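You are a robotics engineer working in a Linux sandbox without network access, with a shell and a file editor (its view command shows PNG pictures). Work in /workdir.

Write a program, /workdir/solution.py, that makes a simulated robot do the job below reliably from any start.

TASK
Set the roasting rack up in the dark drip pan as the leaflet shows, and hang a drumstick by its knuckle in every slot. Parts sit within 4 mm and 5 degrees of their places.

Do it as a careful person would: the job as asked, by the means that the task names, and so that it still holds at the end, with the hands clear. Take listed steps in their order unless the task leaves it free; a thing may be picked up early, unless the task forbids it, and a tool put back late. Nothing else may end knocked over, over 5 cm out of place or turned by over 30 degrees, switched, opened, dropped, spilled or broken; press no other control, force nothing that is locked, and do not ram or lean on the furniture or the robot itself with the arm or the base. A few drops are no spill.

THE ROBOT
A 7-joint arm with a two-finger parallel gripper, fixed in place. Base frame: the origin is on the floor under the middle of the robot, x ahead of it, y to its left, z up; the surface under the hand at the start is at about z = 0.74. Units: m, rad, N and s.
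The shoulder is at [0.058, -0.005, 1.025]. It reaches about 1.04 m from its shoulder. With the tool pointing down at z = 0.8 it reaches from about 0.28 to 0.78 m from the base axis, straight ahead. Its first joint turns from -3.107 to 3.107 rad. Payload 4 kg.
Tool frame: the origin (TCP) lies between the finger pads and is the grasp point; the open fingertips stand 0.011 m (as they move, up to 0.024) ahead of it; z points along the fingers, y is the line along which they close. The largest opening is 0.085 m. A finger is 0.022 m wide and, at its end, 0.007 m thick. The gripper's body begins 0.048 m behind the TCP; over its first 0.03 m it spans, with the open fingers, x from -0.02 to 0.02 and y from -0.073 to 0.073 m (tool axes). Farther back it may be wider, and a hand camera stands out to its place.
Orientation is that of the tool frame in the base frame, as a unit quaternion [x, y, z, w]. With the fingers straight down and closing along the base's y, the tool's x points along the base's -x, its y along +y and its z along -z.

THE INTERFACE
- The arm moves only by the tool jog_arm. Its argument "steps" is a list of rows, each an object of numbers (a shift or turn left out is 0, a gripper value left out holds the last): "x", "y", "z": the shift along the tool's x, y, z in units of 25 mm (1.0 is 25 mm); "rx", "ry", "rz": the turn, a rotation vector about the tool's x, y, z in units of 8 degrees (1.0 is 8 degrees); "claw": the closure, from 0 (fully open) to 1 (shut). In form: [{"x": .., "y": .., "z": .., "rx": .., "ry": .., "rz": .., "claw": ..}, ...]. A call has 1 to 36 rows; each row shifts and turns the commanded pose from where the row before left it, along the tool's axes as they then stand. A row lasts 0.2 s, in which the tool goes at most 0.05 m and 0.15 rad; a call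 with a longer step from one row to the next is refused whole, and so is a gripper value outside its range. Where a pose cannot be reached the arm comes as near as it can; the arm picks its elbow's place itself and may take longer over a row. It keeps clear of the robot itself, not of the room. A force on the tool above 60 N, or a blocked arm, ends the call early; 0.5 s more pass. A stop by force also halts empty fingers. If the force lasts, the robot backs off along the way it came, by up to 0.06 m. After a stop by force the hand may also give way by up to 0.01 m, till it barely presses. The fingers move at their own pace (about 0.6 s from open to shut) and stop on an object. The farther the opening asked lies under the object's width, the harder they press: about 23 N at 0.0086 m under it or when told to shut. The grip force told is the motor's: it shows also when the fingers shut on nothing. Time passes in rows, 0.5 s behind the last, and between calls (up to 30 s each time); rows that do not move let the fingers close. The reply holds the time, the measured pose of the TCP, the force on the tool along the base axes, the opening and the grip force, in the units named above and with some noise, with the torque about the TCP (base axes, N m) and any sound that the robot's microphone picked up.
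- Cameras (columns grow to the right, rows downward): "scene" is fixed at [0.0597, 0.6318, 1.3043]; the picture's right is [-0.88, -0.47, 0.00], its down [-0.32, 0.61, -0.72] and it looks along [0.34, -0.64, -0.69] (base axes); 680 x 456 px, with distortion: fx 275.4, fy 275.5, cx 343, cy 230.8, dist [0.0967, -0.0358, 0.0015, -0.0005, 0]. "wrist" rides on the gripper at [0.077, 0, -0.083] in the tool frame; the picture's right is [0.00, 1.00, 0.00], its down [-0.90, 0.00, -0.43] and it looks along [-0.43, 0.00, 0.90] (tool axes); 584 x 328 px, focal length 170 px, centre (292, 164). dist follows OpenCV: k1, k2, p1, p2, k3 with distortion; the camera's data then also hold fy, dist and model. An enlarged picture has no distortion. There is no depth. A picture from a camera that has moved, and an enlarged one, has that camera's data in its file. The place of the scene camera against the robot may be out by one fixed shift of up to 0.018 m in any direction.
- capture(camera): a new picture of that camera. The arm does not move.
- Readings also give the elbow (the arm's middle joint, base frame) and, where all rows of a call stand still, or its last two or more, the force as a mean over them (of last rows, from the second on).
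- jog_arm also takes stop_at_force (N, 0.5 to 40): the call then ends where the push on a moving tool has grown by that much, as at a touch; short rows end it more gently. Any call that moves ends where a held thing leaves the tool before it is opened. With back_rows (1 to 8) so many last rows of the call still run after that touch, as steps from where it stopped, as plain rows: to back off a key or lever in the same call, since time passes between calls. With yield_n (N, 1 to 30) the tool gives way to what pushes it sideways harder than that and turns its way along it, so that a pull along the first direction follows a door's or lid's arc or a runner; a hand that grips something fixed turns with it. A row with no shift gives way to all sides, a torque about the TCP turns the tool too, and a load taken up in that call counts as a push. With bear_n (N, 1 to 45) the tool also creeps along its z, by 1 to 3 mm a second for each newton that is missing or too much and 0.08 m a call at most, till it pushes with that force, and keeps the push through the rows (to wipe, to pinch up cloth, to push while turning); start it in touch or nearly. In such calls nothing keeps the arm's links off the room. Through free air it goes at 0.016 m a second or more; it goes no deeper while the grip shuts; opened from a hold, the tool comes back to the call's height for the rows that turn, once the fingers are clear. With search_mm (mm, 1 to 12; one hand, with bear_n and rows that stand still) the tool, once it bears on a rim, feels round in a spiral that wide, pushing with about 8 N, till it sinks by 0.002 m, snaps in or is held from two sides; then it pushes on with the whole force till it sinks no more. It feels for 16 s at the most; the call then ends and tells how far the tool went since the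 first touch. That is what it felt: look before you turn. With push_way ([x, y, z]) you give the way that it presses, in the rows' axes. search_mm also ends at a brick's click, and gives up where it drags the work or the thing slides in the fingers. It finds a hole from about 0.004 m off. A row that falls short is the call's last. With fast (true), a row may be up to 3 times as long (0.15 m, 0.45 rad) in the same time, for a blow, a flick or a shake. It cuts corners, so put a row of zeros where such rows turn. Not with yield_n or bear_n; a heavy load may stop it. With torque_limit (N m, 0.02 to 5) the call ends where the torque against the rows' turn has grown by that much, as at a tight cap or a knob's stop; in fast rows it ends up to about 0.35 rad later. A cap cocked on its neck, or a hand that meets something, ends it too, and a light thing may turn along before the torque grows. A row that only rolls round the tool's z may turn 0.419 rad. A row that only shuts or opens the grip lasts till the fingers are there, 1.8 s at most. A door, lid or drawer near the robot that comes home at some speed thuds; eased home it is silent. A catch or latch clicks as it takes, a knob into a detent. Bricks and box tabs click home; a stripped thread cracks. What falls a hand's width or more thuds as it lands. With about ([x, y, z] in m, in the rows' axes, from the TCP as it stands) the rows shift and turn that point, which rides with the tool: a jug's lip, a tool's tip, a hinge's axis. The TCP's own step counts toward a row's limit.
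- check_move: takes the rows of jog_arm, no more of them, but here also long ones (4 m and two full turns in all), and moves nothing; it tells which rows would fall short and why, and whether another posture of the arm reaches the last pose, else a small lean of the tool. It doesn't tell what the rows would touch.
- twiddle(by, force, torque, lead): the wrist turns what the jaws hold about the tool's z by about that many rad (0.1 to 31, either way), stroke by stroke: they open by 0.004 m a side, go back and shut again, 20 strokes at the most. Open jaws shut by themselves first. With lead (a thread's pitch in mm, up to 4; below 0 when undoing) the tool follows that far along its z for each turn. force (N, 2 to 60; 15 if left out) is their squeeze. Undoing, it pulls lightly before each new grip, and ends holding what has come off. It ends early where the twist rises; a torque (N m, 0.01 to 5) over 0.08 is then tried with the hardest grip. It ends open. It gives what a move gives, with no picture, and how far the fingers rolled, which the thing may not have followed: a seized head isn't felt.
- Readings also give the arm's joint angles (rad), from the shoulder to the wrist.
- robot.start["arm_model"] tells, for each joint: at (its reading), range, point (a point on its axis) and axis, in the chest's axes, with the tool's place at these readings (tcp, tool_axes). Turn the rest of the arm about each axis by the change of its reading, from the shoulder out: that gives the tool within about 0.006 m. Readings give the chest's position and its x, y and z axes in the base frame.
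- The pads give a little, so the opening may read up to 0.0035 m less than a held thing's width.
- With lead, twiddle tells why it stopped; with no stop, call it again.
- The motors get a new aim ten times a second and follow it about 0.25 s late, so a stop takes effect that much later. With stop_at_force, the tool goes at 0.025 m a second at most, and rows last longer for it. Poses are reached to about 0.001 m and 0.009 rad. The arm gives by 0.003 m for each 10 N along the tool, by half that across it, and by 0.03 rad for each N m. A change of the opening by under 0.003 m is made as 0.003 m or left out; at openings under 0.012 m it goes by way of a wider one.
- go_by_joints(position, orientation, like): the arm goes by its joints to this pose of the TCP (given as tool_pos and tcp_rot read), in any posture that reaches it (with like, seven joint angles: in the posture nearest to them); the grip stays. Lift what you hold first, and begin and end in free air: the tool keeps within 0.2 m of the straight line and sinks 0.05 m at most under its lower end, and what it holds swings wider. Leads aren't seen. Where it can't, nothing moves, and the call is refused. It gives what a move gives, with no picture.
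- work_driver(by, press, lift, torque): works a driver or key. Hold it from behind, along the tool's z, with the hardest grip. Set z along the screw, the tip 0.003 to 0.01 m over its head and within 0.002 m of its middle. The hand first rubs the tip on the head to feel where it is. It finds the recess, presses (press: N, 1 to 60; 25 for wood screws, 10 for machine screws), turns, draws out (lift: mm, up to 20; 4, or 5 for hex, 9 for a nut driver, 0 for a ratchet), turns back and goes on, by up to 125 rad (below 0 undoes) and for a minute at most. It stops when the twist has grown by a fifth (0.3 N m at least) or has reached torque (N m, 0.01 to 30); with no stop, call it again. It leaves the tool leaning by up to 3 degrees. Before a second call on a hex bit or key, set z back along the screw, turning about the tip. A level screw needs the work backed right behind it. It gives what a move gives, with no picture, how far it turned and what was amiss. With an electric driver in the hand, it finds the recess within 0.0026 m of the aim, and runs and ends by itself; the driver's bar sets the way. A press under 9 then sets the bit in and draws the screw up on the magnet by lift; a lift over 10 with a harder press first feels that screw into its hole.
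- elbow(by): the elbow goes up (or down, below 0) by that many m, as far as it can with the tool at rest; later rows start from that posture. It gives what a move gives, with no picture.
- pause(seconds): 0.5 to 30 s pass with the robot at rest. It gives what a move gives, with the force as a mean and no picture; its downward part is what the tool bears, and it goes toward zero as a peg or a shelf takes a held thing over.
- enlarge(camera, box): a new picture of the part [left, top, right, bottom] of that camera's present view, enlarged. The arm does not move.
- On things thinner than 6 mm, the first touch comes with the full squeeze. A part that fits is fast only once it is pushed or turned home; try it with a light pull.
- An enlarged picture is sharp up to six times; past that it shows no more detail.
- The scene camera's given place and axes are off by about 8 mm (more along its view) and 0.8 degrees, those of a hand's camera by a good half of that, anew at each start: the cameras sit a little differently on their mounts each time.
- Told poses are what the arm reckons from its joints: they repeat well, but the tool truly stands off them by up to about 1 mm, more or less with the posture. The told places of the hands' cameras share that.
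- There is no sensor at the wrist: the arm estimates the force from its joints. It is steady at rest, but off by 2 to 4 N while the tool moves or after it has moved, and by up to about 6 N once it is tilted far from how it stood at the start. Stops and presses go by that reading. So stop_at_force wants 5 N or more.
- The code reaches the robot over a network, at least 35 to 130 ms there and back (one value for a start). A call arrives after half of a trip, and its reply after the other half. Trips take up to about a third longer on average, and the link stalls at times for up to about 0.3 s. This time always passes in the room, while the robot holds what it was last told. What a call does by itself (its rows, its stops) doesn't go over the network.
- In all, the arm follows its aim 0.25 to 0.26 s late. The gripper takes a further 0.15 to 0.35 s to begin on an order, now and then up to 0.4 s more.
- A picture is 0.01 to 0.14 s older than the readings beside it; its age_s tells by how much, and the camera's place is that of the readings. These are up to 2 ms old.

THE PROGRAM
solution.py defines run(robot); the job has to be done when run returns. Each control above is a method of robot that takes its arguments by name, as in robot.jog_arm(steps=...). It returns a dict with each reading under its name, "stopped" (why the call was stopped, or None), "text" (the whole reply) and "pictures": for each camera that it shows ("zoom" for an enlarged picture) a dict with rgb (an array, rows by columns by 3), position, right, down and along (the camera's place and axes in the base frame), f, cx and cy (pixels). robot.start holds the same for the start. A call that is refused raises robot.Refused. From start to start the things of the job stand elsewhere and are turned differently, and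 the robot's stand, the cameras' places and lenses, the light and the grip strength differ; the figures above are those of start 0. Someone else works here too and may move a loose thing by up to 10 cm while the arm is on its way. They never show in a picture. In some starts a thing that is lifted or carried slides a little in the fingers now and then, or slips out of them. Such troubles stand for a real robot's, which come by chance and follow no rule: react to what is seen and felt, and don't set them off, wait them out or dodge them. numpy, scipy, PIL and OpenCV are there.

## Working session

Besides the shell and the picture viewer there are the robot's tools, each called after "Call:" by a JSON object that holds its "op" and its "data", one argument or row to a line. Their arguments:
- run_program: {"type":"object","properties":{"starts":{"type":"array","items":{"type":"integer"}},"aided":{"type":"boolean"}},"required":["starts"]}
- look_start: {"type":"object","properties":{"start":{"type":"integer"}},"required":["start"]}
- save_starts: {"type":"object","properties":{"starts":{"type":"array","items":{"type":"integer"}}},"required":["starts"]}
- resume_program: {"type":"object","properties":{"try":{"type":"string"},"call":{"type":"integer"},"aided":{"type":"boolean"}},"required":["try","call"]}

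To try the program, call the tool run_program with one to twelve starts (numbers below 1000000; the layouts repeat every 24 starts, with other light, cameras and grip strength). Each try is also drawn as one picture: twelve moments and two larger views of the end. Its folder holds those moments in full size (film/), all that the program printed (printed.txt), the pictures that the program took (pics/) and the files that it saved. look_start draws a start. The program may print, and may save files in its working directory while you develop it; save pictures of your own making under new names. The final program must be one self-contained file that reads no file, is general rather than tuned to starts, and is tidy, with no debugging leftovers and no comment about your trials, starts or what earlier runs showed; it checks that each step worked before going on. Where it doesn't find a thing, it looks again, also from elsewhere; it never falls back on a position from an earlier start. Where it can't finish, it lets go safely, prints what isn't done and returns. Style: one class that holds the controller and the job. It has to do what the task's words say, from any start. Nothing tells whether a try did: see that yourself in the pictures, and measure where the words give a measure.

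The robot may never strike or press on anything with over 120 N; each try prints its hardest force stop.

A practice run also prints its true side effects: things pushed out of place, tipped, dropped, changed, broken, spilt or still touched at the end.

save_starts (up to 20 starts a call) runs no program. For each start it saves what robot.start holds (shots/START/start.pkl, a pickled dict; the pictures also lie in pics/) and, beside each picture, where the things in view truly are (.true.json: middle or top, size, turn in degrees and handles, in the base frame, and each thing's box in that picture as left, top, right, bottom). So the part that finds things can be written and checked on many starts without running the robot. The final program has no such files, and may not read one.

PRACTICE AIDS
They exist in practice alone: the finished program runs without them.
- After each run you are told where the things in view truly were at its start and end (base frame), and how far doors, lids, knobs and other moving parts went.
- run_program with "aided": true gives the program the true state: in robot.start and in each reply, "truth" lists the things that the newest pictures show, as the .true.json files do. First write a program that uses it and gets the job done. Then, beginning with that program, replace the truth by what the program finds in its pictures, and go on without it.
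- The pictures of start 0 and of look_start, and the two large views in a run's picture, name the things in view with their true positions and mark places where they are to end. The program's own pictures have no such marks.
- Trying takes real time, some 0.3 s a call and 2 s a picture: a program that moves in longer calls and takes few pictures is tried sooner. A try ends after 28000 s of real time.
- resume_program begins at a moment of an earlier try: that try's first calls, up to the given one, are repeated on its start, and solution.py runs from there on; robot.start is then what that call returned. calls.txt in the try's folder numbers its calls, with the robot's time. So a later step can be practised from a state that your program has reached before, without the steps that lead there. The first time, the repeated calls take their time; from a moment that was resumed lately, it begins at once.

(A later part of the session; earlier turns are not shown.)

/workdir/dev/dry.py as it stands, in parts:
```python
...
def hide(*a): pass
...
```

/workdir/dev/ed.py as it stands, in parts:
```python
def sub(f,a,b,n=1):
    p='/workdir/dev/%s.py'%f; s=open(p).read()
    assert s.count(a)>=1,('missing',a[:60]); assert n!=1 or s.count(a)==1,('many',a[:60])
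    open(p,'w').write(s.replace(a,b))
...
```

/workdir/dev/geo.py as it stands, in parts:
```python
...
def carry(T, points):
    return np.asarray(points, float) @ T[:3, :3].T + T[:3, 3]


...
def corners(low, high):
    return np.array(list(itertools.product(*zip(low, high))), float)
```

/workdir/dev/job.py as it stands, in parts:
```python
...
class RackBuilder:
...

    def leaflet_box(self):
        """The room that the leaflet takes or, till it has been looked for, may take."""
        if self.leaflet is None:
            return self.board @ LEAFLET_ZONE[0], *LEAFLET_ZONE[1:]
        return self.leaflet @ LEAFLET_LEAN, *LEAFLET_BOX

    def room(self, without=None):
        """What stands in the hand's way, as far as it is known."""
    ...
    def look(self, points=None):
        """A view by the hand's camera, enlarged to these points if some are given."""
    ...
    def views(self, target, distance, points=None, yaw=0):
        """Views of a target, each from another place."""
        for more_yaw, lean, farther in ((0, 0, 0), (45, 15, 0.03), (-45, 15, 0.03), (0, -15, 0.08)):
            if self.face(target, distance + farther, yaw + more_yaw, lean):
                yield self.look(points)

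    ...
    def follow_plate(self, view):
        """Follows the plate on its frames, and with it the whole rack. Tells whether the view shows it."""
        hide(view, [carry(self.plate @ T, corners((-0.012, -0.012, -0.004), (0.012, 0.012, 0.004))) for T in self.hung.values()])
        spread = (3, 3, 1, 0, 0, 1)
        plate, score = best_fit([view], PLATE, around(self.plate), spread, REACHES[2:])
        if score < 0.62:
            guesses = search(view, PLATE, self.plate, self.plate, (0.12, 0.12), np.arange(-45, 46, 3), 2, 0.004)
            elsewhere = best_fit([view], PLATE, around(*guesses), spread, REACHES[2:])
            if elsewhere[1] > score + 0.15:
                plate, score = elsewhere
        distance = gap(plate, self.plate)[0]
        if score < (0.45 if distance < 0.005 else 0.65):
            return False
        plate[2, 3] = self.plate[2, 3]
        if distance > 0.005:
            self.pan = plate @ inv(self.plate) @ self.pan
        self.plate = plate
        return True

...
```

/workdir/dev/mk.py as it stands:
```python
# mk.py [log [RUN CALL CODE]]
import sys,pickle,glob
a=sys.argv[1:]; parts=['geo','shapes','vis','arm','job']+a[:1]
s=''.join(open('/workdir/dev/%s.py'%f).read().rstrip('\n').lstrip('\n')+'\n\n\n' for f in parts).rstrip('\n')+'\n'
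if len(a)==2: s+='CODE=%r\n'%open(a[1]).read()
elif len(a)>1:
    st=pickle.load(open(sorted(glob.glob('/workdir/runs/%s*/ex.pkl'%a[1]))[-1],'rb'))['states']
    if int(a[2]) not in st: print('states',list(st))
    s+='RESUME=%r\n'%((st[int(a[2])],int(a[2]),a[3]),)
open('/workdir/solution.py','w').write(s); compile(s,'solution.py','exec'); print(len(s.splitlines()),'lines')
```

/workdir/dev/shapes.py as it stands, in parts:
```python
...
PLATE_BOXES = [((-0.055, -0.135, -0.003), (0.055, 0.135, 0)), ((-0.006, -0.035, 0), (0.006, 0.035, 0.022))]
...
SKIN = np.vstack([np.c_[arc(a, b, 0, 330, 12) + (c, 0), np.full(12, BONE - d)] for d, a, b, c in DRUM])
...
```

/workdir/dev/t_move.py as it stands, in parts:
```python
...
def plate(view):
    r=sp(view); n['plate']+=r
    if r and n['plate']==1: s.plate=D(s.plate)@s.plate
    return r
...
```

```bash
cd /workdir; sed -n 640,920p dev/job.py
```

```text
            self.measure_plate()
            down = seat @ self.held.grasp
            self.go(moved(down, 0.02 * UP))
            self.way_out = moved(down, 0.05 * UP)
            touched = self.jog(moved(down, 0.015 * UP), moved(down, -0.008 * UP), step=0.005, stop_at_force=10)
            self.measure_plate()
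            plate = inv(seat) @ self.tool @ inv(self.held.grasp)
            if touched and carry(plate, corners(*PLATE_BOXES[0]))[:, 2].max() < 0.006:
                self.plate = seat
                self.release(0.03)
                self.back_out()
                return True
            self.back_out()
        return False

    def measure_plate(self):
        """Looks how the plate sits in the fingers."""
        plate = self.tool @ inv(self.held.grasp)
        slid = [plate @ shift(0, 0, 0.012 - drop) @ turn(X, pitch) @ shift(0, 0, -0.012) for drop in (0, 0.005) for pitch in (0, -4, 4, -9, 9)]
        plate, score = best_fit([self.look()], PLATE, slid, (1, 3, 3, 3, 1, 1))
        if score < 0.5:
            raise RuntimeError("the plate doesn't show in the fingers")
        self.held.grasp = inv(plate) @ self.tool

    def check_plate(self):
        """Looks at the plate from both sides, and gives its shift and turn from its place on the pan."""
        views = []
        for yaw in (-70, 70):
            self.face(self.pan @ shift(0, 0, 0.06), 0.32, yaw, 30)
            hidden = [carry(self.plate, corners(*PLATE_BOXES[0]))] + [carry(T, SKIN) for T in self.room().sticks]
            views.append(self.look(carry(self.pan, corners((-0.085, -0.1425, 0), (0.085, 0.1425, 0.13)))))
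        plate, score = best_fit(views, PLATE, around(self.plate), (3, 3, 3, 2, 2, 2), REACHES[1:4])
        for view in views:
            hide(view, hidden)
        pan, pan_score = best_fit(views, RIM, around(self.pan), (5, 5, 0, 0, 0, 2), REACHES[1:])
        if pan_score < 0.5:
            raise RuntimeError("the pan isn't where it was")
        self.pan = pan
        off = untwist(inv(self.pan @ PLATE_SEAT) @ (plate if plate[:3, 1] @ self.pan[:3, 1] > 0 else plate @ turn(UP, 180)))
        if score < 0.5 or abs(off[2]) > 0.004 or np.degrees(np.abs(off[3:]).max()) > 2:
            raise RuntimeError("the plate doesn't sit on the frames")
        self.plate = self.pan @ PLATE_SEAT @ twist(off * (1, 1, 0, 0, 0, 1))
        return off

    def centre_plate(self):
        """Shifts the plate to the middle of its play, with its weight taken off the frames, which would rock along."""
        handle, lift = shift(0, 0, 0.008) @ turn(UP, 90), 0.004 + 0.0004 * len(self.hung)
        for leeway in (0.0014, 0.0017, 0.002, 0.003):
            off = self.check_plate()
            if np.linalg.norm(off[:2]) < leeway:
                return
            way = [self.plate @ shift(*-part * off[:2], z) @ handle for part, z in ((0, 0), (0, lift), (1, lift), (1, 0))]
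            self.nudge(way, 0.022, 0.008)
        raise RuntimeError("the plate doesn't stay in the middle")

    def nudge(self, way, opening, pinch):
        """Pinches from above, across the y of the first of some poses, what stands there, and takes it through the others."""
        grasps = [shift(0, 0, finger_tip(pinch)) @ pose((0, 0, 0), -UP, ahead * X) for ahead in (1, -1)]
        ways = [[moved(way[0] @ grasp, 0.04 * UP)] + [T @ grasp for T in way] for grasp in grasps]
        over, first, *rest = max(ways, key=lambda poses: posture(self.arm, poses)[1])
        self.grip(opening)
        self.travel(over, first, *rest)
        self.way_out = self.tool
        self.go(between(over, first, 0.5))
        self.go(first, step=0.01, stop_at_force=6)
        self.grip(pinch)
        aside = shift((inv(first) @ self.tool)[0, 3])
        self.jog(*(T @ aside for T in rest), step=0.002)
        self.grip(opening)
        self.way_out = moved(self.tool, 0.04 * UP)
        self.back_out()

    # ------------------------------------------------------------ the drumsticks

    def fill(self, side):
        """Hangs a drumstick in each slot of a side. Tells whether those that hang are set right."""
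        for _ in range(3):
            for y in SLOTS:
                self.attempt("a drumstick", self.hang, side, y)
            right = [self.attempt("a knuckle", self.set_knuckle, side, y, tries=2) for y in SLOTS if (side, y) in self.hung]
            if all((side, y) in self.hung for y in SLOTS):
                break
        return all(right)

    def hang(self, side, y):
        if (side, y) in self.hung:
            return
        self.pick_stick(side)
        plan, grasp = self.aim_at_slot(side, y), self.held.grasp
        self.go(moved(plan.down, 0.04 * plan.outward + 0.005 * UP))
        self.way_out = moved(plan.down, 0.06 * plan.outward + 0.005 * UP)
        self.go(moved(plan.down, 0.005 * UP), step=0.01, stop_at_force=7)
        self.measure_stick(self.look())
        slid = (self.tool @ inv(self.held.grasp) @ KNUCKLE_AT - self.tool @ inv(grasp) @ KNUCKLE_AT)[:3, 3]
        if np.linalg.norm(slid) > 0.008:
            raise RuntimeError("it slid in the fingers")
        self.go(moved(plan.down, (0.001 - slid[2]) * UP))
        self.release(0.051)
        self.hung[side, y], self.way_out = inv(self.plate) @ plan.down @ inv(grasp) @ KNUCKLE_AT, self.tool @ HAND_BACK
        self.back_out()
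        self.set_knuckle(side, y)

    def aim_at_slot(self, side, y):
        """Brings the held drumstick before a slot, and plans the hanging by a look at both from there."""
        plan = self.plan_hang(side, y)
        for _ in range(3):
            self.travel(*plan.way)
            view, expected = self.look(), self.plate
            self.measure_stick(view)
            hide(view, [carry(self.tool @ inv(self.held.grasp), SKIN)])
            if not self.follow_plate(view) or gap(self.plate, expected)[0] > 0.015:
                raise RuntimeError("the plate isn't where it was")
            plan = self.plan_hang(side, y)
            if gap(plan.down, self.tool)[1] < 14 and all(nearest_posture(self.arm, T, self.joints) is not None for T in plan.way):
                return plan
        raise RuntimeError("it doesn't stay still in the fingers")

    def pick_stick(self, side):
        """Takes a drumstick and lifts it. One that can't be taken as the hanging needs is only brought into the open."""
        self.find_sticks(side)
        plan = self.plan_pick(side)
        for _ in range(5):
            self.grip(plan.hold.opening)
            self.travel(plan.over, plan.down)
            self.spot_sticks(self.look())
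            same = [self.reach_for(stick, *plan.how) for stick in self.lying if np.less(gap(stick, plan.stick), (0.015, 15)).all()]
            if same and same[0].spare > min(plan.spare, 0) - 0.0015:
                plan = same[0]
                break
            plan = self.plan_pick(side)
        else:
            raise RuntimeError("the drumsticks don't stay in place")
        self.lying, self.way_out = [T for T in self.lying if T is not plan.stick], plan.over
        self.go(between(plan.over, plan.down, 0.5))
        self.go(plan.down, step=0.02, stop_at_force=10)
        self.take(plan.stick, SKIN, plan.hold.shut, plan.hold.widths)
        lack = (self.width - plan.hold.shut) * (FIRM_GRIP / max(self.squeeze, 1) - 1)
        if lack > 0.0012:
            self.release(plan.hold.opening)
            self.take(plan.stick, SKIN, plan.hold.shut - min(lack, 0.003), plan.hold.widths)
        self.back_out()
        if not plan.handy:
            across = carry(inv(self.pan) @ self.tool @ inv(self.held.grasp), SKIN)[:, 0]
            way = np.sign(carry(inv(self.pan), self.tool[:3, 3])[0])
            self.go(moved(self.tool, way * max(0.11 - (way * across).min(), 0) * self.pan[:3, 0]), step=0.015)
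            raise RuntimeError("it lay badly and has to be laid down anew")
        self.measure_stick(self.look())

    def plan_pick(self, side):
        """Which drumstick to take next, and how: if there is room, by its belly with the camera over its knuckle."""
        def rank(choice):
            stick, handy = choice
            (x, y, _), knuckle = carry(inv(self.pan) @ stick, ((0, 0, 0), BONE * UP))
            in_the_way = abs(x) < 0.16 or abs(knuckle[0]) < 0.1
            return not in_the_way, not handy, x * side < 0, -y

        ways = {True: ([BELLY], (0, 10, -10), [0], (8, 4, 0) if side > 0 else (4, 0)),
                False: ((BELLY, SHANK), (0, 12, -12, 25, -25, 40, -40), (0, 180), (0, -15, 15, -30, 30, -45, 40))}
        plans = []
        for stick, handy in sorted(itertools.product(self.lying, ways), key=rank):
            for how in itertools.product(*ways[handy]):
                plans.append(self.reach_for(stick, handy, *how))
                if plans[-1].spare > 0:
                    return plans[-1]
            best = max(plans, key=lambda plan: plan.spare)
            if not handy and best.spare > -0.004:
                return best
        self.lying = []
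        raise RuntimeError("no drumstick is in reach")

    def reach_for(self, stick, *how):
        """The plan to take a drumstick in one way, with the room and reach that it has to spare."""
        handy, hold, roll, flip, pitch = how
        down = stick @ hold.at @ turn(UP, roll) @ turn(Y, flip) @ turn(X, pitch) @ hold.grasp
        over, hand = moved(down, 0.08 * (UP if handy else -down[:3, 2])), hand_points(hold.opening)
        room, way = self.room(without=stick), [between(over, down, part) for part in (0, 0.35, 0.7, 1)]
        spare = min(clearance(room, swept(hand, way)) - 0.001, clearance(room, swept(hand[hand[:, 2] < -0.03], way)) - 0.008,
                    (posture(self.arm, [over, down])[1] - 0.1) / 12)
        return SimpleNamespace(stick=stick, how=how, handy=handy, hold=hold, over=over, down=down, spare=spare)

    def measure_stick(self, view):
        """Looks how the drumstick sits in the fingers."""
        stick = self.tool @ inv(self.held.grasp)
        slid = [stick @ shift(0, -abs(pitch) / 6000) @ turn(X, pitch) for pitch in range(-56, 57, 8)]
        stick, score = fit_stick(view, slid, (1, 1.5, 2, 6, 1.5, 2), (0.006, 0.004, 0.003, 0.002, 0.002))
        if score < 0.5:
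            raise RuntimeError("the drumstick doesn't show in the fingers")
        self.held.grasp = inv(stick) @ self.tool

    def plan_hang(self, side, y):
        """How to set the held knuckle on a slot, with the drumstick as upright as leaves room for the fingers to open."""
        room, open_room, hand = self.room(), self.room(without=self.plate), hand_points(0.051)
        outward, plans = side * self.plate[:3, 0], []
        for tilt, roll, lean in itertools.product((10, 13, 16, 19, 22, 26), range(-20, 51, 10), (0, -3, 3)):
            slot = self.plate @ shift(side * (KNUCKLE_X + 0.002 - tilt / 4000), y, KNUCKLE_Z) @ turn(X, lean) @ turn(UP, -90 * side)
            stick = slot @ turn(X, tilt) @ turn(UP, -side * roll) @ inv(KNUCKLE_AT)
            down = stick @ self.held.grasp
            way = [moved(down, 0.06 * outward + 0.015 * UP), down, down @ HAND_BACK]
            margin = posture(self.arm, way)[1]
            if margin > 0.08:
                points = swept(hand, [down, moved(down, 0.03 * outward)])
                free = min(clearance(SimpleNamespace(boxes=room.boxes, sticks=self.lying), points), clearance(room, points) + 0.002,
                           clearance(open_room, swept(SKIN, [stick, moved(stick, 0.015 * outward)])))
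                if free > 0.0015:
                    ease = 1000 * min(free, 0.004) + 20 * min(margin, 0.22) - 0.3 * tilt - 0.02 * abs(roll) - 0.15 * abs(lean)
                    ease -= 0.08 * min(gap(down, self.tool)[1], 30)
                    plans.append(SimpleNamespace(ease=ease, way=way, down=down, outward=outward))
        if not plans:
            raise RuntimeError("it can't be hung as it is held")
        return max(plans, key=lambda plan: plan.ease)

    def free_place(self):
        """The tool's pose that lays the held drumstick on the board, clear of the rest and best with its knuckle to the pan."""
        room, hand, plans = self.room(), hand_points(self.width + 0.014), []
        others = SimpleNamespace(boxes=room.boxes[len(TOP_BOXES):], sticks=room.sticks)
        for side, x, y, yaw in itertools.product((-1, 1), (0.215, 0.3), np.arange(-0.11, 0.111, 0.01), (0, 60, -60, 180)):
            stick = self.board @ shift(side * x, y) @ turn(UP, yaw - 90 * side) @ LYING
            free = min(clearance(others, carry(stick, SKIN)), 0.02)
            plans.append((free - 0.02 * gap(stick, self.held.home)[0] - 0.004 * bool(yaw), stick @ self.held.grasp))
        for _, down in sorted(plans, key=lambda plan: -plan[0]):
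            way = [moved(down, 0.06 * UP), down]
            if posture(self.arm, way)[1] > 0.08 and clearance(others, swept(hand, way)) > 0.001:
                return down
        return self.held.home @ self.held.grasp

    def see_knuckle(self, side, y):
        """The pose, in the plate's axes, of what looks most like a knuckle on a slot, and how much it does."""
        slot, spread = self.plate @ shift(side * KNUCKLE_X, y, KNUCKLE_Z), (2, 2, 0, 0, 0, 20)
        view = self.look(carry(slot, corners((-0.025, -0.02, 0), (0.025, 0.02, 0.008))))
        guesses = [slot @ shift(side * x) @ turn(UP, yaw) for x in np.arange(-0.008, 0.017, 0.004) for yaw in (0, 45, 90, 135)]
        knuckle, score = best_fit([view], KNUCKLE, guesses, spread, (0.004, 0.003, 0.002, 0.0015))
        guesses = [knuckle @ turn(UP, yaw) for yaw in (0, -6, 6)]
        return inv(self.plate) @ best_fit([view], KNUCKLE, guesses, spread, (0.001, 0.0007, 0.0005))[0], score

    def find_knuckle(self, side, y):
        """Looks at a slot from near by and notes its knuckle. Tells whether there is one; it takes two views to deny it."""
        looks = 0
        for view in self.views(self.plate @ shift(side * KNUCKLE_X, y, 0.002), 0.2):
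            if self.follow_plate(view):
                (knuckle, score), looks = self.see_knuckle(side, y), looks + 1
                if score > 0.6:
                    self.hung[side, y] = knuckle
                    return True
                if looks == 2:
                    break
        if not looks:
            raise RuntimeError("the plate isn't in sight")
        self.hung.pop((side, y), None)
        return False

    def inspect(self):
        """Looks from above which slots have a knuckle, and from near by where that isn't plainly as expected."""
        if not any(self.follow_plate(view) for view in self.views(self.plate, 0.26, yaw=80)):
            raise RuntimeError("the plate isn't in sight")
        scores = {slot: self.see_knuckle(*slot)[1] for slot in itertools.product((-1, 1), SLOTS)}
        for slot, score in scores.items():
            if score < 0.6 if slot in self.hung else score > 0.4:
                self.find_knuckle(*slot)

    def set_knuckle(self, side, y):
        """Shifts and turns a knuckle by its flat sides till it lies along its slot, where the leaflet has it."""
        place = shift(side * KNUCKLE_X, y, 0.002)
        for leeway in (1, 1, 1, 1.5, 2):
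            if not self.find_knuckle(side, y):
                raise RuntimeError("no knuckle shows on the slot")
            knuckle = self.hung[side, y]
            yaw = (np.degrees(np.arctan2(knuckle[1, 0], knuckle[0, 0])) + 90 + 45 * side) % 180 - 90 - 45 * side
            if abs(knuckle[0, 3] - place[0, 3]) < 0.0014 * leeway and abs(yaw) < 1 + leeway:
                return
            tips = shift(knuckle[0, 3], y, 0.002) @ turn(UP, yaw)
            fingers = carry(tips, corners((-0.011, -0.027, 0.006), (0.011, 0.027, 0.02)))
            if abs(y) > 0.05 or (side * fingers[:, 0]).min() > 0.007:
                self.nudge([self.plate @ tips, self.plate @ place], 0.028, 0.017)
            else:
                self.nudge([self.plate @ shift(*tips[:3, 3]), self.plate @ place @ shift(side * 0.003)], 0.037, 0.023)
        raise RuntimeError("it doesn't stay in its place")


def run(robot):
    RackBuilder(robot).build()
```

```bash
cd /workdir; cat dev/ed.py; cat dev/sc4.py; cat dev/aud.py; cat dev/ev.sh; cat dev/end.py; cat dev/log.py
```

```text
def sub(f,a,b,n=1):
    p='/workdir/dev/%s.py'%f; s=open(p).read()
    assert s.count(a)>=1,('missing',a[:60]); assert n!=1 or s.count(a)==1,('many',a[:60])
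    open(p,'w').write(s.replace(a,b))
def method(f,name,new):
    """replace a def (any indent) by new text ('' deletes)"""
    import re
    p='/workdir/dev/%s.py'%f; s=open(p).read()
    m=re.search(r'^( *)def %s\('%name,s,re.M); ind=m.group(1)
    e=re.search(r'\n+(?=^ {0,%d}\S)'%len(ind),s[m.end():],re.M); end=m.end()+e.start() if e else len(s)
    if new: s=s[:m.start()]+new.strip('\n')+s[end:]
    else: s=s[:m.start()]+s[end:].lstrip('\n')
    open(p,'w').write(s)
exec(open('/workdir/dev/off.py').read())
C=pickle.load(open('/tmp/C3.pkl','rb'))
for mask,zs in((0,0),(1,0),(1,1),(1,2.5)):
    R=[]
    for r,k,ps,(plate,pan),hung,lying,tpan,tplate in C:
        views=[V(p) for p in ps]; hang=[plate@K@inv(KNUCKLE_AT) for K in hung.values()]
        if mask:
            for v in views: hide(v,[carry(plate@T,corners((-0.012,-0.012,-0.004),(0.012,0.012,0.004))) for T in hung.values()])
        A,s1=best_fit(views,PLATE,around(plate)[:5:2],(3,3,3,2,2,2),REACHES[1:4])
        for v in views: hide(v,[carry(plate,corners(*PLATE_BOXES[0]))]+[carry(T,SKIN) for T in hang+lying])
        B,s2=best_fit(views,RIM,around(pan),(5,5,zs,0,0,2),REACHES[1:])
        off=carry(inv(B),A[:3,3])*1000; true=carry(inv(B),tplate[:3,3])*1000-carry(inv(B),tpan[:3,3])*1000
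        R.append([s1,s2,*(off-true)[:2],off[2]-129,(B[2,3]-.752)*1000])
    print(mask,zs,np.std(R,0)); print(np.percentile(R,[0,5,50,95,100],axis=0).T)
import glob,re,sys,collections,numpy as np
S=collections.defaultdict(list)
for f in sorted(glob.glob('/workdir/runs/*/log.txt')):
    r=f.split('/')[-2]
    if int(r[:3])<int(sys.argv[1]): continue
    ctx=''; prev=''
    for l in open(f):
        if not l.startswith(' '): ctx=l.split()[0]
        m=re.match(r'\s+fit (\S+) (\S+) (\S+) (\S+) \[([^\]]*)\]',l)
        if m:
            e=np.array(m[5].split(),float)
            if len(e)==6:
                good=np.abs(e[:3]).max()<(12 if m[2]=='STICK' else 5) and (np.abs(e[3:]).max()<5 or m[2] in('STICK','KNUCKLE'))
                S[m[2],m[3],('near' if prev.startswith('    hold') else ctx)].append((float(m[4]),good,r,m[1]))
        prev=l
for k,v in sorted(S.items()):
    g=sorted(x for x in v if x[1]); b=sorted((x for x in v if not x[1]),reverse=True)
    if len(g)<8: continue
    print(k,len(g),'good pct',np.percentile([x[0] for x in g],[0,1,5,50]).round(2),[(x[2][:3]+':'+x[2][9:],x[3]) for x in g[:2]],'| bad',len(b),[x[0] for x in b[:5]])
#!/bin/bash
# ev.sh RUNGLOB [maxlines]: events of dev runs
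for d in /workdir/runs/$1*; do echo "== $(basename $d) $(tail -1 $d/log.txt | cut -c1-80)"; awk '/^[a-z_]+ \[/{ if($1!="recover"&&$1!="nudge"&&$1!="put_down")cur=$0} /PRINT|STOP|MOVED|CLEAR/{ if($0~/STOP/ && $0~/a touch|has grown|push on/) next; if(cur!=last){printf "\n%s: ",cur; last=cur}; s=$0; sub(/^ +/,"",s); sub(/; the commanded.*/,"",s); sub(/PRINT Trouble with [^:]*: /,"",s); sub(/stopped in row/,"row",s); sub(/chicken /,"",s); printf "%s | ",s}' $d/log.txt | cut -c1-230 | tail -n +2 | head -${2:-12}; echo; done
# end.py RUN... : final state in pan axes from the last pictures' truth
import sys; runs=sys.argv[1:]; __name__='x'; exec(open('/workdir/dev/see.py').read())
for r in runs:
  for d in sorted(glob.glob('/workdir/runs/%s*/'%r)):
    D=pickle.load(open(d+'ex.pkl','rb')); last={}
    if not D['pics'][-1]['truth']: continue
    for p in D['pics']:
        for n in {t['name'] for t in p['truth']}: last[n]=[t for t in p['truth'] if t['name']==n]
    P=truepose(last['dark drip pan'][0]); c=lambda t:np.rint(1000*carry(inv(P),t['centre'])).astype(int)
    print(d.split('/')[-2],'plate',c(last['slotted steel plate'][0]),'frames',*[c(t) for t in last['steel leg frame']],'sticks',' '.join('%d/%d'%tuple(c(t)[:2])+('' if abs(c(t)[2]-82)<3 and t['tilt']<4 else '!z%d t%d'%(c(t)[2],t['tilt'])) for t in sorted(last['chicken drumstick'],key=lambda t:(c(t)[0]>0,-c(t)[1]))))


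# ======================= DEV ONLY
import pickle,sys,time,traceback,builtins
LOG=open('log.txt','w'); np.set_printoptions(precision=1,suppress=True,linewidth=200)
def log(*a): builtins.print(*a,file=LOG,flush=True)
PRINTS=[]
def print(*a):
    PRINTS.append(' '.join(map(str,a))); log('PRINT',*a)
    if len(PRINTS)>globals().get("MAXP",14): raise KeyboardInterrupt
def truepose(t):
    c=np.array(t['centre'],float); T=shift(*c)@turn(UP,t['yaw']); n=t['name']
    if 'drumstick' in n and 'leaf' not in n: return T@turn(X,t['tilt'])@shift(0,0,0.0615-BONE)
    return T@shift(0,0,-.015 if 'pan' in n else -.0665 if 'leg' in n else -.0095 if 'plate' in n else .015 if 'stand' in n else 0)
def er(A,B):
    return min((untwist(inv(A)@B@turn(UP,a))/MM_DEGREES for a in(0,180)),key=lambda e:np.abs(e[3:]).sum())
_fit,_best,_fitpan=fit,best_fit,fit_pan; DEPTH=[0]; J=[None]
NAMES={id(v):k for k,v in list(globals().items()) if isinstance(v,SimpleNamespace)}; NAMES.update({id(v):'STICK' for v in STICKS+[BRIGHT_STICK]})
TRUE={'LEAFLET':'none','RIM':'dark drip pan','STAND':'frame stand','FRAME':'steel leg frame','FRAME_END':'steel leg frame','BARE_FRAME':'steel leg frame','FRAME_FEET':'steel leg frame','PLATE':'slotted steel plate','STICK':'chicken drumstick','KNUCKLE':'chicken drumstick'}
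def report(views,thing,T,s,extra='',a=()):
    n=NAMES[id(thing)]; v=views[-1]; ts=[truepose(t)@(KNUCKLE_AT if n=='KNUCKLE' else np.eye(4)) for t in getattr(v,'truth',None) or [] if t['name']==TRUE[n]]
    if hasattr(v,'k'): J[0].fits.append((v.k,n,T,s))
    who=sys._getframe(2).f_code.co_name
    if who in('spot_sticks','fit_pan','fit_stick','<genexpr>') and n in('STICK','RIM') or (who=='see_knuckle' and (s<.35 or len(a)>1 and a[-1][0]<.002)): return
    log('    fit',getattr(v,'k','-'),n,who,'%.2f'%s,er(min(ts,key=lambda A:gap(A,T)[0]),T) if ts else T[:3,3]*1000,extra)
def fit(views,thing,T,*a):
    r=_fit(views,thing,T,*a)
    if not DEPTH[0]: report(views,thing,*r)
    return r
def best_fit(views,thing,*a):
    DEPTH[0]+=1; r=_best(views,thing,*a); DEPTH[0]-=1; report(views,thing,*r,a=a); return r
_fs=fit_stick
def fit_stick(view,*a):
    DEPTH[0]+=1; r=_fs(view,*a); DEPTH[0]-=1; report([view],STICKS[0],*r); return r
def fit_pan(views,guess,loose=0.):
    r=_fitpan(views,guess,loose); report(views,RIM,r[0],r[2],untwist(r[1])/MM_DEGREES if loose else ''); return r
class Dev(RackBuilder):
    def read(s,reply):
        s.truth=reply.get('truth') or getattr(s,'truth',None); s.clock=reply['clock']; s.force=reply.get('gripper_force')
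        s.calls=getattr(s,'calls',0)+1
        if reply.get('stopped') or reply.get('sound'): log('    STOP',s.clock,reply.get('stopped'),reply.get('sound',''))
        return super().read(reply)
    def look(s,*a,**k):
        v=super().look(*a,**k); v.truth=s.robot.last.get('truth'); v.k=len(s.pics); p=dict(s.robot.last['pictures'].get('zoom') or s.robot.last['pictures']['wrist'])
        p['jpg']=cv2.imencode('.png',p.pop('rgb'))[1]; p.update(T=s.tool,w=s.width,truth=v.truth,mount=s.mount,who=sys._getframe(1).f_code.co_name,call=s.robot.n); s.pics.append(p)
        if v.truth:
            for t in v.truth:
                same=[o for o in s.seen if o['name']==t['name']]
                if same and t['centre'][2]<.8 and not s.held and min(np.linalg.norm(np.subtract(o['centre'],t['centre'])) for o in same)>.012 and ('drumstick' not in t['name'] or len(same)>=8): log('    MOVED',t['name'],t['centre'],t['yaw'],t['tilt'])
            s.seen+=[t for t in v.truth if t not in s.seen]
        return v
    def spot_sticks(s,v):
        super().spot_sticks(v); ts=[truepose(t) for t in v.truth or [] if t['name']=='chicken drumstick' and t['centre'][2]<.81]
        log('    sticks',v.k,len(s.lying),'true',len(ts),[int(1000*min(gap(T,A)[0] for A in s.lying)) for T in ts] if s.lying else '')
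    def inspect(s):
        super().inspect(); log('    knuckles',*['%d,%d:'%(a,b*1000)+'%.1f/%.0f'%(1000*abs(K[0,3]),(np.degrees(np.arctan2(K[1,0],K[0,0]))+45)%180-45) for (a,b),K in s.hung.items()])
    def take(s,*a):
        super().take(*a); log('    took w %.1f F %s'%(s.width*1000,s.force))
    def measure_stick(s,v):
        super().measure_stick(v); log('    inhand',untwist(BELLY.grasp@inv(s.held.grasp))/MM_DEGREES)
    def plan_hang(s,side,y):
        p=super().plan_hang(side,y); d=p.down; S=inv(s.plate)@d@inv(s.held.grasp); log('    plan tilt %.0f roll %.0f m %.2f'%(np.degrees(np.arccos(S[2,2])),np.degrees(np.arcsin(S[1,1])),posture(s.arm,p.way)[1])); return p
    def grip(s,w):
        super().grip(w)
        if sys._getframe(1).f_code.co_name=='nudge' and s.force>3: log('    pinch w %.1f F %s'%(s.width*1000,s.force))
    def plan_pick(s,*a):
        p=super().plan_pick(*a); log('    pick',np.rint(1000*carry(inv(s.pan),p.stick[:3,3])),'handy' if p.handy else 'belly' if p.hold is BELLY else 'shank','lean %.0f spare %.1f'%(np.degrees(np.arccos(-p.down[2,2])),p.spare*1000)); return p
    def plan_frame(s,*a):
        f,h=super().plan_frame(*a); log('    hold',[x is h for x in FRAME_HOLDS].index(True),np.rint(1000*carry(inv(s.pan),f[:3,3]))); return f,h
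    def get_clear(s,room,points,*a):
        c=clearance(room,carry(s.tool,points))
        if c<.005 or a: log('    CLEAR %.1f'%(c*1000),a)
        super().get_clear(room,points,*a)
    def check_plate(s):
        o=super().check_plate(); log('    plate off',o/MM_DEGREES); return o
def wrap(n):
    f=getattr(Dev,n)
    def g(s,*a,**k):
        log(n,[round(float(x),3) for x in a if isinstance(x,(int,float))],'t=%.0f call=%d'%(s.clock,s.robot.n)); 
        if n in('set_frame','set_plate','hang','set_knuckle','centre_plate'): s.states[s.robot.n]=pickle.dumps({k:getattr(s,k) for k in STATE})
        return f(s,*a,**k)
    setattr(Dev,n,g)
STATE='leaflet arm lens camera mount board pan stand plate spare_frames frames lying hung built'.split()
for n in 'survey set_frame pick_frame seat_frame set_plate pick_plate seat_plate hang set_knuckle nudge centre_plate put_down recover'.split(): wrap(n)
class Proxy:
    def __init__(s,r): s.r=r; s.n=0; s.start=r.start; s.Refused=r.Refused
    def __getattr__(s,n):
        def f(**k):
            s.n+=1
            try: s.last=getattr(s.r,n)(**k)
            except s.Refused as e: log('    REFUSED',n,str(e)[:40],np.round(J[0].joints,2).tolist(),np.round(k.get('like',0),2).tolist(),bool(J[0].held)); raise
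            return s.last
        return f
def run(robot):
    t=time.time(); s=Dev.__new__(Dev); J[0]=s; s.pics=[]; s.fits=[]; s.seen=[]; s.states={}
    try:
        if 'RESUME' in globals():
            s.robot=Proxy(robot); s.robot.n=RESUME[1]; s.held=s.way_out=None; s.parted_at=np.eye(4); s.built=True; s.leaflet=None; s.upset=False; s.patience=30; s.__dict__.update(pickle.loads(RESUME[0])); s.read(robot.start); exec(RESUME[2],dict(globals(),s=s))
        elif 'CODE' in globals(): s.__init__(Proxy(robot)); exec(CODE,dict(globals(),s=s))
        else: s.__init__(Proxy(robot)); s.build()
    except KeyboardInterrupt: pass
    except Exception: builtins.print(traceback.format_exc())
    finally:
        builtins.print(' | '.join(p.replace('Trouble with ','') for p in PRINTS)[:400])
        log('END t=%.0f calls=%d pics=%d real=%.0f cpu=%.0f'%(s.clock,s.robot.n,len(s.pics),time.time()-t,time.process_time()))
        pickle.dump(dict(pics=s.pics,fits=s.fits,states=s.states),open('ex.pkl','wb'))
_jog=Dev.jog
def jog(s,*w,**k):
    r=_jog(s,*w,**k); who=sys._getframe(1).f_code.co_name
    if who in('level_frame','take_anew','seat_frame') and k.get('stop_at_force'): log('    touch',who,'%.1f'%((s.tool[2,3]-w[-1][2,3]-.005)*1000),bool(r),s.robot.last['wrist_force'])
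    return r
Dev.jog=jog
_go=Dev.go
def go(s,*w,**k):
    q=s.joints; T=s.tool
    try: _go(s,*w,**k)
    except RuntimeError as e:
        log('    SHORT',sys._getframe(1).f_code.co_name,'asked',untwist(inv(T)@w[-1])/MM_DEGREES,'left',untwist(inv(s.tool)@w[-1])/MM_DEGREES,np.round(q,2).tolist(),np.round(s.joints,2).tolist(),s.robot.last['text'][:600].replace('\n',' ')); raise
Dev.go=go
```

```bash
cd /workdir; python - <<'E'
import sys; sys.path.insert(0,'/workdir/dev')
from ed import *
sub('job','''    def leaflet_box(self):''','''    def knuckle_tops(self):
        """What the knuckles cover of the plate."""
        return [carry(self.plate @ T, corners((-0.012, -0.012, -0.004), (0.012, 0.012, 0.004))) for T in self.hung.values()]

    def leaflet_box(self):''')
sub('job','''        hide(view, [carry(self.plate @ T, corners((-0.012, -0.012, -0.004), (0.012, 0.012, 0.004))) for T in self.hung.values()])
''','''        hide(view, self.knuckle_tops())
''')
sub('job','''            hidden = [carry(self.plate, corners(*PLATE_BOXES[0]))] + [carry(T, SKIN) for T in self.room().sticks]
            views.append(self.look(carry(self.pan, corners((-0.085, -0.1425, 0), (0.085, 0.1425, 0.13)))))
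''','''            views.append(self.look(carry(self.pan, corners((-0.085, -0.1425, 0), (0.085, 0.1425, 0.13)))))
            hide(views[-1], self.knuckle_tops())
''')
sub('job','''            hide(view, hidden)
''','''            hide(view, [carry(self.plate, corners(*PLATE_BOXES[0]))] + [carry(T, SKIN) for T in self.room().sticks])
''')
E
python dev/mk.py log
```

```text
1651 lines
```

Call:
{"op": "run_program", "data": {
  "starts": [123,125,126,127,128,129,130,131],
  "aided": true
}}

```text
start 123: the program ran to its end; ended at 1394 s after 762 calls; force stops 0; side effects: dr stick0 is still touched; picture: runs/047_start123/film.png
truly, at the start (base frame, m): dark drip pan middle [0.549, 0.345, 0.767], turned -46.0 degrees; steel leg frame middle [0.783, 0.085, 0.824], turned -46.0 degrees; steel leg frame middle [0.841, 0.14, 0.824], turned -46.0 degrees; slotted steel plate middle [0.223, 0.649, 0.764], turned -52.0 degrees; chicken drumstick middle [0.334, 0.408, 0.77], turned 47.0 degrees; chicken drumstick middle [0.391, 0.455, 0.77], turned 44.0 degrees; chicken drumstick middle [0.441, 0.505, 0.77], turned 40.0 degrees; chicken drumstick middle [0.501, 0.558, 0.77], turned 43.0 degrees; chicken drumstick middle [0.606, 0.128, 0.77], turned -141.0 degrees; chicken drumstick middle [0.651, 0.182, 0.77], turned -135.0 degrees; chicken drumstick middle [0.712, 0.231, 0.77], turned -137.0 degrees; chicken drumstick middle [0.763, 0.281, 0.77], turned -132.0 degrees; green cutting board middle [0.549, 0.345, 0.746], turned -46.0 degrees
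truly, at the end (base frame, m): dark drip pan middle [0.548, 0.345, 0.767], turned -46.0 degrees; steel leg frame middle [0.636, 0.43, 0.822], turned -46.0 degrees; steel leg frame middle [0.46, 0.261, 0.822], turned -46.0 degrees; slotted steel plate middle [0.548, 0.347, 0.89], turned -46.0 degrees; chicken drumstick middle [0.537, 0.481, 0.848], turned 63.0 degrees; chicken drumstick middle [0.461, 0.314, 0.834], turned -46.0 degrees; chicken drumstick middle [0.501, 0.353, 0.834], turned -46.0 degrees; chicken drumstick middle [0.543, 0.391, 0.834], turned -46.0 degrees; chicken drumstick middle [0.606, 0.128, 0.77], turned -141.0 degrees; chicken drumstick middle [0.651, 0.182, 0.77], turned -135.0 degrees; chicken drumstick middle [0.712, 0.231, 0.77], turned -137.0 degrees; chicken drumstick middle [0.763, 0.281, 0.77], turned -132.0 degrees; green cutting board middle [0.549, 0.345, 0.746], turned -46.0 degrees; drumstick rack leaflet middle [0.779, 0.631, 0.873], turned -46.0 degrees
the plate: it slipped out of the fingers | a drumstick: the plate isn't where it was | a drumstick: the plate isn't where it was | a drumstick: the plate isn't where it was | a drumstick: the plate isn't where it was | a drumstick: the plate isn't where it was | a drumstick: the plate isn't where it was | a drumstick: the plate isn't where it was | a drumstick: the plate isn't where it was | a dru

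start 125: the program ran to its end; ended at 755 s after 460 calls; force stops 0; side effects: none; picture: runs/047_start125/film.png
truly, at the start (base frame, m): dark drip pan middle [0.523, 0.24, 0.767], turned -46.0 degrees; steel leg frame middle [0.759, -0.019, 0.824], turned -46.0 degrees; steel leg frame middle [0.816, 0.036, 0.824], turned -46.0 degrees; slotted steel plate middle [0.245, 0.497, 0.764], turned -28.0 degrees; chicken drumstick middle [0.309, 0.302, 0.77], turned 47.0 degrees; chicken drumstick middle [0.365, 0.349, 0.77], turned 44.0 degrees; chicken drumstick middle [0.415, 0.399, 0.77], turned 40.0 degrees; chicken drumstick middle [0.474, 0.452, 0.77], turned 43.0 degrees; chicken drumstick middle [0.582, 0.023, 0.77], turned -140.0 degrees; chicken drumstick middle [0.626, 0.077, 0.77], turned -134.0 degrees; chicken drumstick middle [0.687, 0.127, 0.77], turned -136.0 degrees; chicken drumstick middle [0.737, 0.177, 0.77], turned -132.0 degrees; green cutting board middle [0.523, 0.24, 0.746], turned -46.0 degrees; drumstick rack leaflet middle [0.808, 0.433, 0.873], turned -40.0 degrees; frame stand middle [0.789, 0.01, 0.767], turned -46.0 degrees
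truly, at the end (base frame, m): dark drip pan middle [0.523, 0.241, 0.767], turned -46.0 degrees; steel leg frame middle [0.436, 0.155, 0.822], turned -46.0 degrees; steel leg frame middle [0.61, 0.326, 0.822], turned -46.0 degrees; slotted steel plate middle [0.523, 0.241, 0.89], turned -46.0 degrees; chicken drumstick middle [0.438, 0.208, 0.834], turned -45.0 degrees; chicken drumstick middle [0.478, 0.249, 0.834], turned -45.0 degrees; chicken drumstick middle [0.517, 0.287, 0.834], turned -45.0 degrees; chicken drumstick middle [0.558, 0.328, 0.834], turned -44.0 degrees; chicken drumstick middle [0.488, 0.157, 0.834], turned -46.0 degrees; chicken drumstick middle [0.528, 0.196, 0.834], turned -45.0 degrees; chicken drumstick middle [0.568, 0.235, 0.834], turned -45.0 degrees; chicken drumstick middle [0.609, 0.275, 0.834], turned -45.0 degrees; green cutting board middle [0.523, 0.24, 0.746], turned -46.0 degrees; frame stand middle [0.789, 0.01, 0.767], turned -46.0 degrees; drumstick rack leaflet middle [0.808, 0.433, 0.873], turned -40.0 degrees
Done: the rack stands and eight drumsticks hang in it.

start 126: the program ran to its end; ended at 858 s after 507 calls; force stops 0; side effects: none; picture: runs/047_start126/film.png
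truly, at the start (base frame, m): dark drip pan middle [0.423, 0.335, 0.767], turned -46.0 degrees; steel leg frame middle [0.659, 0.076, 0.824], turned -46.0 degrees; steel leg frame middle [0.717, 0.132, 0.824], turned -46.0 degrees; slotted steel plate middle [0.178, 0.584, 0.764], turned -46.0 degrees; chicken drumstick middle [0.208, 0.396, 0.77], turned 47.0 degrees; chicken drumstick middle [0.264, 0.443, 0.77], turned 45.0 degrees; chicken drumstick middle [0.314, 0.493, 0.77], turned 40.0 degrees; chicken drumstick middle [0.373, 0.547, 0.77], turned 44.0 degrees; chicken drumstick middle [0.482, 0.118, 0.77], turned -140.0 degrees; chicken drumstick middle [0.526, 0.172, 0.77], turned -134.0 degrees; chicken drumstick middle [0.588, 0.222, 0.77], turned -136.0 degrees; chicken drumstick middle [0.637, 0.273, 0.77], turned -132.0 degrees; green cutting board middle [0.423, 0.335, 0.746], turned -46.0 degrees
truly, at the end (base frame, m): dark drip pan middle [0.422, 0.336, 0.767], turned -46.0 degrees; steel leg frame middle [0.335, 0.25, 0.822], turned -46.0 degrees; steel leg frame middle [0.509, 0.421, 0.822], turned -46.0 degrees; slotted steel plate middle [0.422, 0.336, 0.89], turned -46.0 degrees; chicken drumstick middle [0.337, 0.303, 0.834], turned -46.0 degrees; chicken drumstick middle [0.377, 0.343, 0.834], turned -45.0 degrees; chicken drumstick middle [0.417, 0.382, 0.834], turned -45.0 degrees; chicken drumstick middle [0.457, 0.421, 0.834], turned -46.0 degrees; chicken drumstick middle [0.387, 0.252, 0.834], turned -46.0 degrees; chicken drumstick middle [0.426, 0.291, 0.834], turned -47.0 degrees; chicken drumstick middle [0.467, 0.331, 0.834], turned -47.0 degrees; chicken drumstick middle [0.508, 0.368, 0.834], turned -46.0 degrees;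 green cutting board middle [0.423, 0.335, 0.746], turned -46.0 degrees; drumstick rack leaflet middle [0.644, 0.552, 0.873], turned -54.0 degrees; frame stand middle [0.689, 0.106, 0.767], turned -45.0 degrees
a drumstick: it slipped out of the fingers | a drumstick: there is no free way | a drumstick: it slipped out of the fingers | Done: the rack stands and eight drumsticks hang in it.

start 127: the program ran to its end; ended at 841 s after 487 calls; force stops 0; side effects: none; picture: runs/047_start127/film.png
truly, at the start (base frame, m): dark drip pan middle [0.551, 0.304, 0.767], turned -46.0 degrees; steel leg frame middle [0.788, 0.046, 0.824], turned -46.0 degrees; steel leg frame middle [0.845, 0.102, 0.824], turned -46.0 degrees; slotted steel plate middle [0.219, 0.561, 0.764], turned -138.0 degrees; chicken drumstick middle [0.336, 0.365, 0.77], turned 48.0 degrees; chicken drumstick middle [0.392, 0.412, 0.77], turned 45.0 degrees; chicken drumstick middle [0.442, 0.463, 0.77], turned 40.0 degrees; chicken drumstick middle [0.501, 0.516, 0.77], turned 44.0 degrees; chicken drumstick middle [0.611, 0.088, 0.77], turned -140.0 degrees; chicken drumstick middle [0.655, 0.142, 0.77], turned -134.0 degrees; chicken drumstick middle [0.716, 0.192, 0.77], turned -136.0 degrees; chicken drumstick middle [0.766, 0.242, 0.77], turned -132.0 degrees
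truly, at the end (base frame, m): dark drip pan middle [0.551, 0.304, 0.767], turned -46.0 degrees; steel leg frame middle [0.638, 0.39, 0.822], turned -46.0 degrees; steel leg frame middle [0.465, 0.219, 0.822], turned -46.0 degrees; slotted steel plate middle [0.552, 0.305, 0.89], turned 135.0 degrees; chicken drumstick middle [0.467, 0.271, 0.835], turned -45.0 degrees; chicken drumstick middle [0.506, 0.311, 0.834], turned -46.0 degrees; chicken drumstick middle [0.546, 0.351, 0.834], turned -45.0 degrees; chicken drumstick middle [0.587, 0.39, 0.834], turned -46.0 degrees; chicken drumstick middle [0.518, 0.22, 0.835], turned -46.0 degrees; chicken drumstick middle [0.557, 0.26, 0.834], turned -46.0 degrees; chicken drumstick middle [0.597, 0.299, 0.834], turned -46.0 degrees; chicken drumstick middle [0.638, 0.339, 0.834], turned -46.0 degrees; green cutting board middle [0.551, 0.304, 0.746], turned -46.0 degrees; drumstick rack leaflet middle [0.761, 0.54, 0.873], turned -55.0 degrees; frame stand middle [0.818, 0.075, 0.767], turned -46.0 degrees
Done: the rack stands and eight drumsticks hang in it.

start 128: the program ran to its end; ended at 763 s after 439 calls; force stops 0; side effects: none; picture: runs/047_start128/film.png
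truly, at the start (base frame, m): dark drip pan middle [0.447, 0.31, 0.767], turned -46.0 degrees; steel leg frame middle [0.682, 0.05, 0.824], turned -46.0 degrees; steel leg frame middle [0.739, 0.106, 0.824], turned -46.0 degrees; slotted steel plate middle [0.205, 0.562, 0.764], turned -46.0 degrees; chicken drumstick middle [0.233, 0.373, 0.77], turned 47.0 degrees; chicken drumstick middle [0.289, 0.42, 0.77], turned 44.0 degrees; chicken drumstick middle [0.34, 0.47, 0.77], turned 39.0 degrees; chicken drumstick middle [0.4, 0.523, 0.77], turned 43.0 degrees; chicken drumstick middle [0.505, 0.093, 0.77], turned -141.0 degrees; chicken drumstick middle [0.55, 0.147, 0.77], turned -135.0 degrees; chicken drumstick middle [0.611, 0.196, 0.77], turned -137.0 degrees; chicken drumstick middle [0.661, 0.247, 0.77], turned -132.0 degrees; green cutting board middle [0.447, 0.31, 0.746], turned -46.0 degrees; frame stand middle [0.712, 0.079, 0.767], turned -46.0 degrees
truly, at the end (base frame, m): dark drip pan middle [0.448, 0.311, 0.767], turned -46.0 degrees; steel leg frame middle [0.36, 0.226, 0.822], turned -46.0 degrees; steel leg frame middle [0.535, 0.395, 0.822], turned -46.0 degrees; slotted steel plate middle [0.448, 0.31, 0.89], turned -46.0 degrees; chicken drumstick middle [0.362, 0.278, 0.834], turned -46.0 degrees; chicken drumstick middle [0.404, 0.317, 0.834], turned -46.0 degrees; chicken drumstick middle [0.442, 0.357, 0.834], turned -45.0 degrees; chicken drumstick middle [0.482, 0.395, 0.834], turned -46.0 degrees; chicken drumstick middle [0.454, 0.265, 0.834], turned -46.0 degrees; chicken drumstick middle [0.494, 0.303, 0.834], turned -46.0 degrees; chicken drumstick middle [0.534, 0.342, 0.834], turned -46.0 degrees; green cutting board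 middle [0.447, 0.31, 0.746], turned -46.0 degrees; drumstick rack leaflet middle [0.619, 0.624, 0.873], turned -33.0 degrees; frame stand middle [0.712, 0.079, 0.767], turned -46.0 degrees
Done: the rack stands and eight drumsticks hang in it.

start 129: the program ran to its end; ended at 828 s after 476 calls; force stops 0; side effects: none; picture: runs/047_start129/film.png
truly, at the start (base frame, m): dark drip pan middle [0.553, 0.233, 0.767], turned -45.0 degrees; steel leg frame middle [0.791, -0.024, 0.824], turned -45.0 degrees; steel leg frame middle [0.848, 0.033, 0.824], turned -45.0 degrees; slotted steel plate middle [0.234, 0.484, 0.764], turned 106.0 degrees; chicken drumstick middle [0.337, 0.293, 0.77], turned 48.0 degrees; chicken drumstick middle [0.393, 0.34, 0.77], turned 45.0 degrees; chicken drumstick middle [0.442, 0.391, 0.77], turned 40.0 degrees; chicken drumstick middle [0.501, 0.445, 0.77], turned 44.0 degrees; chicken drumstick middle [0.613, 0.017, 0.77], turned -140.0 degrees; chicken drumstick middle [0.657, 0.072, 0.77], turned -134.0 degrees; chicken drumstick middle [0.718, 0.122, 0.77], turned -136.0 degrees; chicken drumstick middle [0.768, 0.173, 0.77], turned -131.0 degrees; green cutting board middle [0.553, 0.233, 0.746], turned -45.0 degrees
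truly, at the end (base frame, m): dark drip pan middle [0.553, 0.233, 0.767], turned -45.0 degrees; steel leg frame middle [0.466, 0.147, 0.822], turned -45.0 degrees; steel leg frame middle [0.639, 0.319, 0.822], turned -45.0 degrees; slotted steel plate middle [0.552, 0.234, 0.89], turned 135.0 degrees; chicken drumstick middle [0.467, 0.201, 0.834], turned -44.0 degrees; chicken drumstick middle [0.507, 0.24, 0.834], turned -45.0 degrees; chicken drumstick middle [0.547, 0.279, 0.834], turned -45.0 degrees; chicken drumstick middle [0.587, 0.318, 0.834], turned -45.0 degrees; chicken drumstick middle [0.517, 0.15, 0.834], turned -45.0 degrees; chicken drumstick middle [0.557, 0.189, 0.834], turned -45.0 degrees; chicken drumstick middle [0.597, 0.228, 0.834], turned -45.0 degrees; chicken drumstick middle [0.637, 0.268, 0.834], turned -45.0 degrees; green cutting board middle [0.553, 0.233, 0.746], turned -45.0 degrees; frame stand middle [0.821, 0.006, 0.767], turned -45.0 degrees; drumstick rack leaflet middle [0.711, 0.543, 0.873], turned -47.0 degrees
Done: the rack stands and eight drumsticks hang in it.

start 130: the program ran to its end; ended at 795 s after 469 calls; force stops 0; side effects: none; picture: runs/047_start130/film.png
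truly, at the start (base frame, m): dark drip pan middle [0.545, 0.216, 0.767], turned -44.0 degrees; steel leg frame middle [0.789, -0.035, 0.824], turned -44.0 degrees; steel leg frame middle [0.845, 0.023, 0.824], turned -44.0 degrees; slotted steel plate middle [0.231, 0.513, 0.764], turned -23.0 degrees; chicken drumstick middle [0.328, 0.27, 0.77], turned 49.0 degrees; chicken drumstick middle [0.383, 0.319, 0.77], turned 46.0 degrees; chicken drumstick middle [0.431, 0.371, 0.77], turned 42.0 degrees; chicken drumstick middle [0.489, 0.426, 0.77], turned 45.0 degrees; chicken drumstick middle [0.611, 0.001, 0.77], turned -138.0 degrees; chicken drumstick middle [0.653, 0.057, 0.77], turned -132.0 degrees; chicken drumstick middle [0.713, 0.108, 0.77], turned -135.0 degrees; chicken drumstick middle [0.761, 0.16, 0.77], turned -130.0 degrees; green cutting board middle [0.545, 0.216, 0.746], turned -44.0 degrees
truly, at the end (base frame, m): dark drip pan middle [0.545, 0.216, 0.767], turned -44.0 degrees; steel leg frame middle [0.461, 0.128, 0.822], turned -44.0 degrees; steel leg frame middle [0.63, 0.304, 0.822], turned -44.0 degrees; slotted steel plate middle [0.546, 0.217, 0.89], turned -44.0 degrees; chicken drumstick middle [0.462, 0.183, 0.834], turned -44.0 degrees; chicken drumstick middle [0.501, 0.222, 0.834], turned -44.0 degrees; chicken drumstick middle [0.541, 0.263, 0.834], turned -44.0 degrees; chicken drumstick middle [0.58, 0.303, 0.834], turned -44.0 degrees; chicken drumstick middle [0.514, 0.131, 0.834], turned -43.0 degrees; chicken drumstick middle [0.552, 0.172, 0.834], turned -45.0 degrees; chicken drumstick middle [0.593, 0.211, 0.834], turned -44.0 degrees; chicken drumstick middle [0.631, 0.253, 0.834], turned -44.0 degrees; green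 cutting board middle [0.545, 0.216, 0.746], turned -44.0 degrees; frame stand middle [0.818, -0.005, 0.767], turned -44.0 degrees; drumstick rack leaflet middle [0.789, 0.465, 0.873], turned -51.0 degrees
Done: the rack stands and eight drumsticks hang in it.

start 131: the program ran to its end; ended at 947 s after 558 calls; force stops 0; side effects: none; picture: runs/047_start131/film.png
truly, at the start (base frame, m): dark drip pan middle [0.535, 0.353, 0.767], turned -45.0 degrees; steel leg frame middle [0.773, 0.096, 0.824], turned -45.0 degrees; steel leg frame middle [0.83, 0.152, 0.824], turned -45.0 degrees; slotted steel plate middle [0.246, 0.668, 0.764], turned -71.0 degrees; chicken drumstick middle [0.32, 0.412, 0.77], turned 48.0 degrees; chicken drumstick middle [0.375, 0.46, 0.77], turned 45.0 degrees; chicken drumstick middle [0.425, 0.511, 0.77], turned 40.0 degrees; chicken drumstick middle [0.484, 0.564, 0.77], turned 44.0 degrees; chicken drumstick middle [0.596, 0.136, 0.77], turned -140.0 degrees; chicken drumstick middle [0.639, 0.191, 0.77], turned -134.0 degrees; chicken drumstick middle [0.7, 0.241, 0.77], turned -136.0 degrees; chicken drumstick middle [0.75, 0.292, 0.77], turned -131.0 degrees; green cutting board middle [0.535, 0.353, 0.746], turned -45.0 degrees
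truly, at the end (base frame, m): dark drip pan middle [0.535, 0.353, 0.767], turned -45.0 degrees; steel leg frame middle [0.622, 0.439, 0.822], turned -45.0 degrees; steel leg frame middle [0.448, 0.267, 0.822], turned -45.0 degrees; slotted steel plate middle [0.535, 0.353, 0.89], turned -45.0 degrees; chicken drumstick middle [0.451, 0.319, 0.834], turned -45.0 degrees; chicken drumstick middle [0.489, 0.359, 0.834], turned -45.0 degrees; chicken drumstick middle [0.53, 0.398, 0.834], turned -42.0 degrees; chicken drumstick middle [0.569, 0.438, 0.834], turned -45.0 degrees; chicken drumstick middle [0.5, 0.268, 0.834], turned -45.0 degrees; chicken drumstick middle [0.54, 0.307, 0.834], turned -49.0 degrees; chicken drumstick middle [0.58, 0.346, 0.834], turned -45.0 degrees; chicken drumstick middle [0.62, 0.386, 0.834], turned -46.0 degrees; green cutting board middle [0.535, 0.353, 0.746], turned -45.0 degrees; drumstick rack leaflet middle [0.805, 0.476, 0.873], turned -44.0 degrees; frame stand middle [0.803, 0.125, 0.767], turned -45.0 degrees
a drumstick: it doesn't stay in its place | Done: the rack stands and eight drumsticks hang in it.
```

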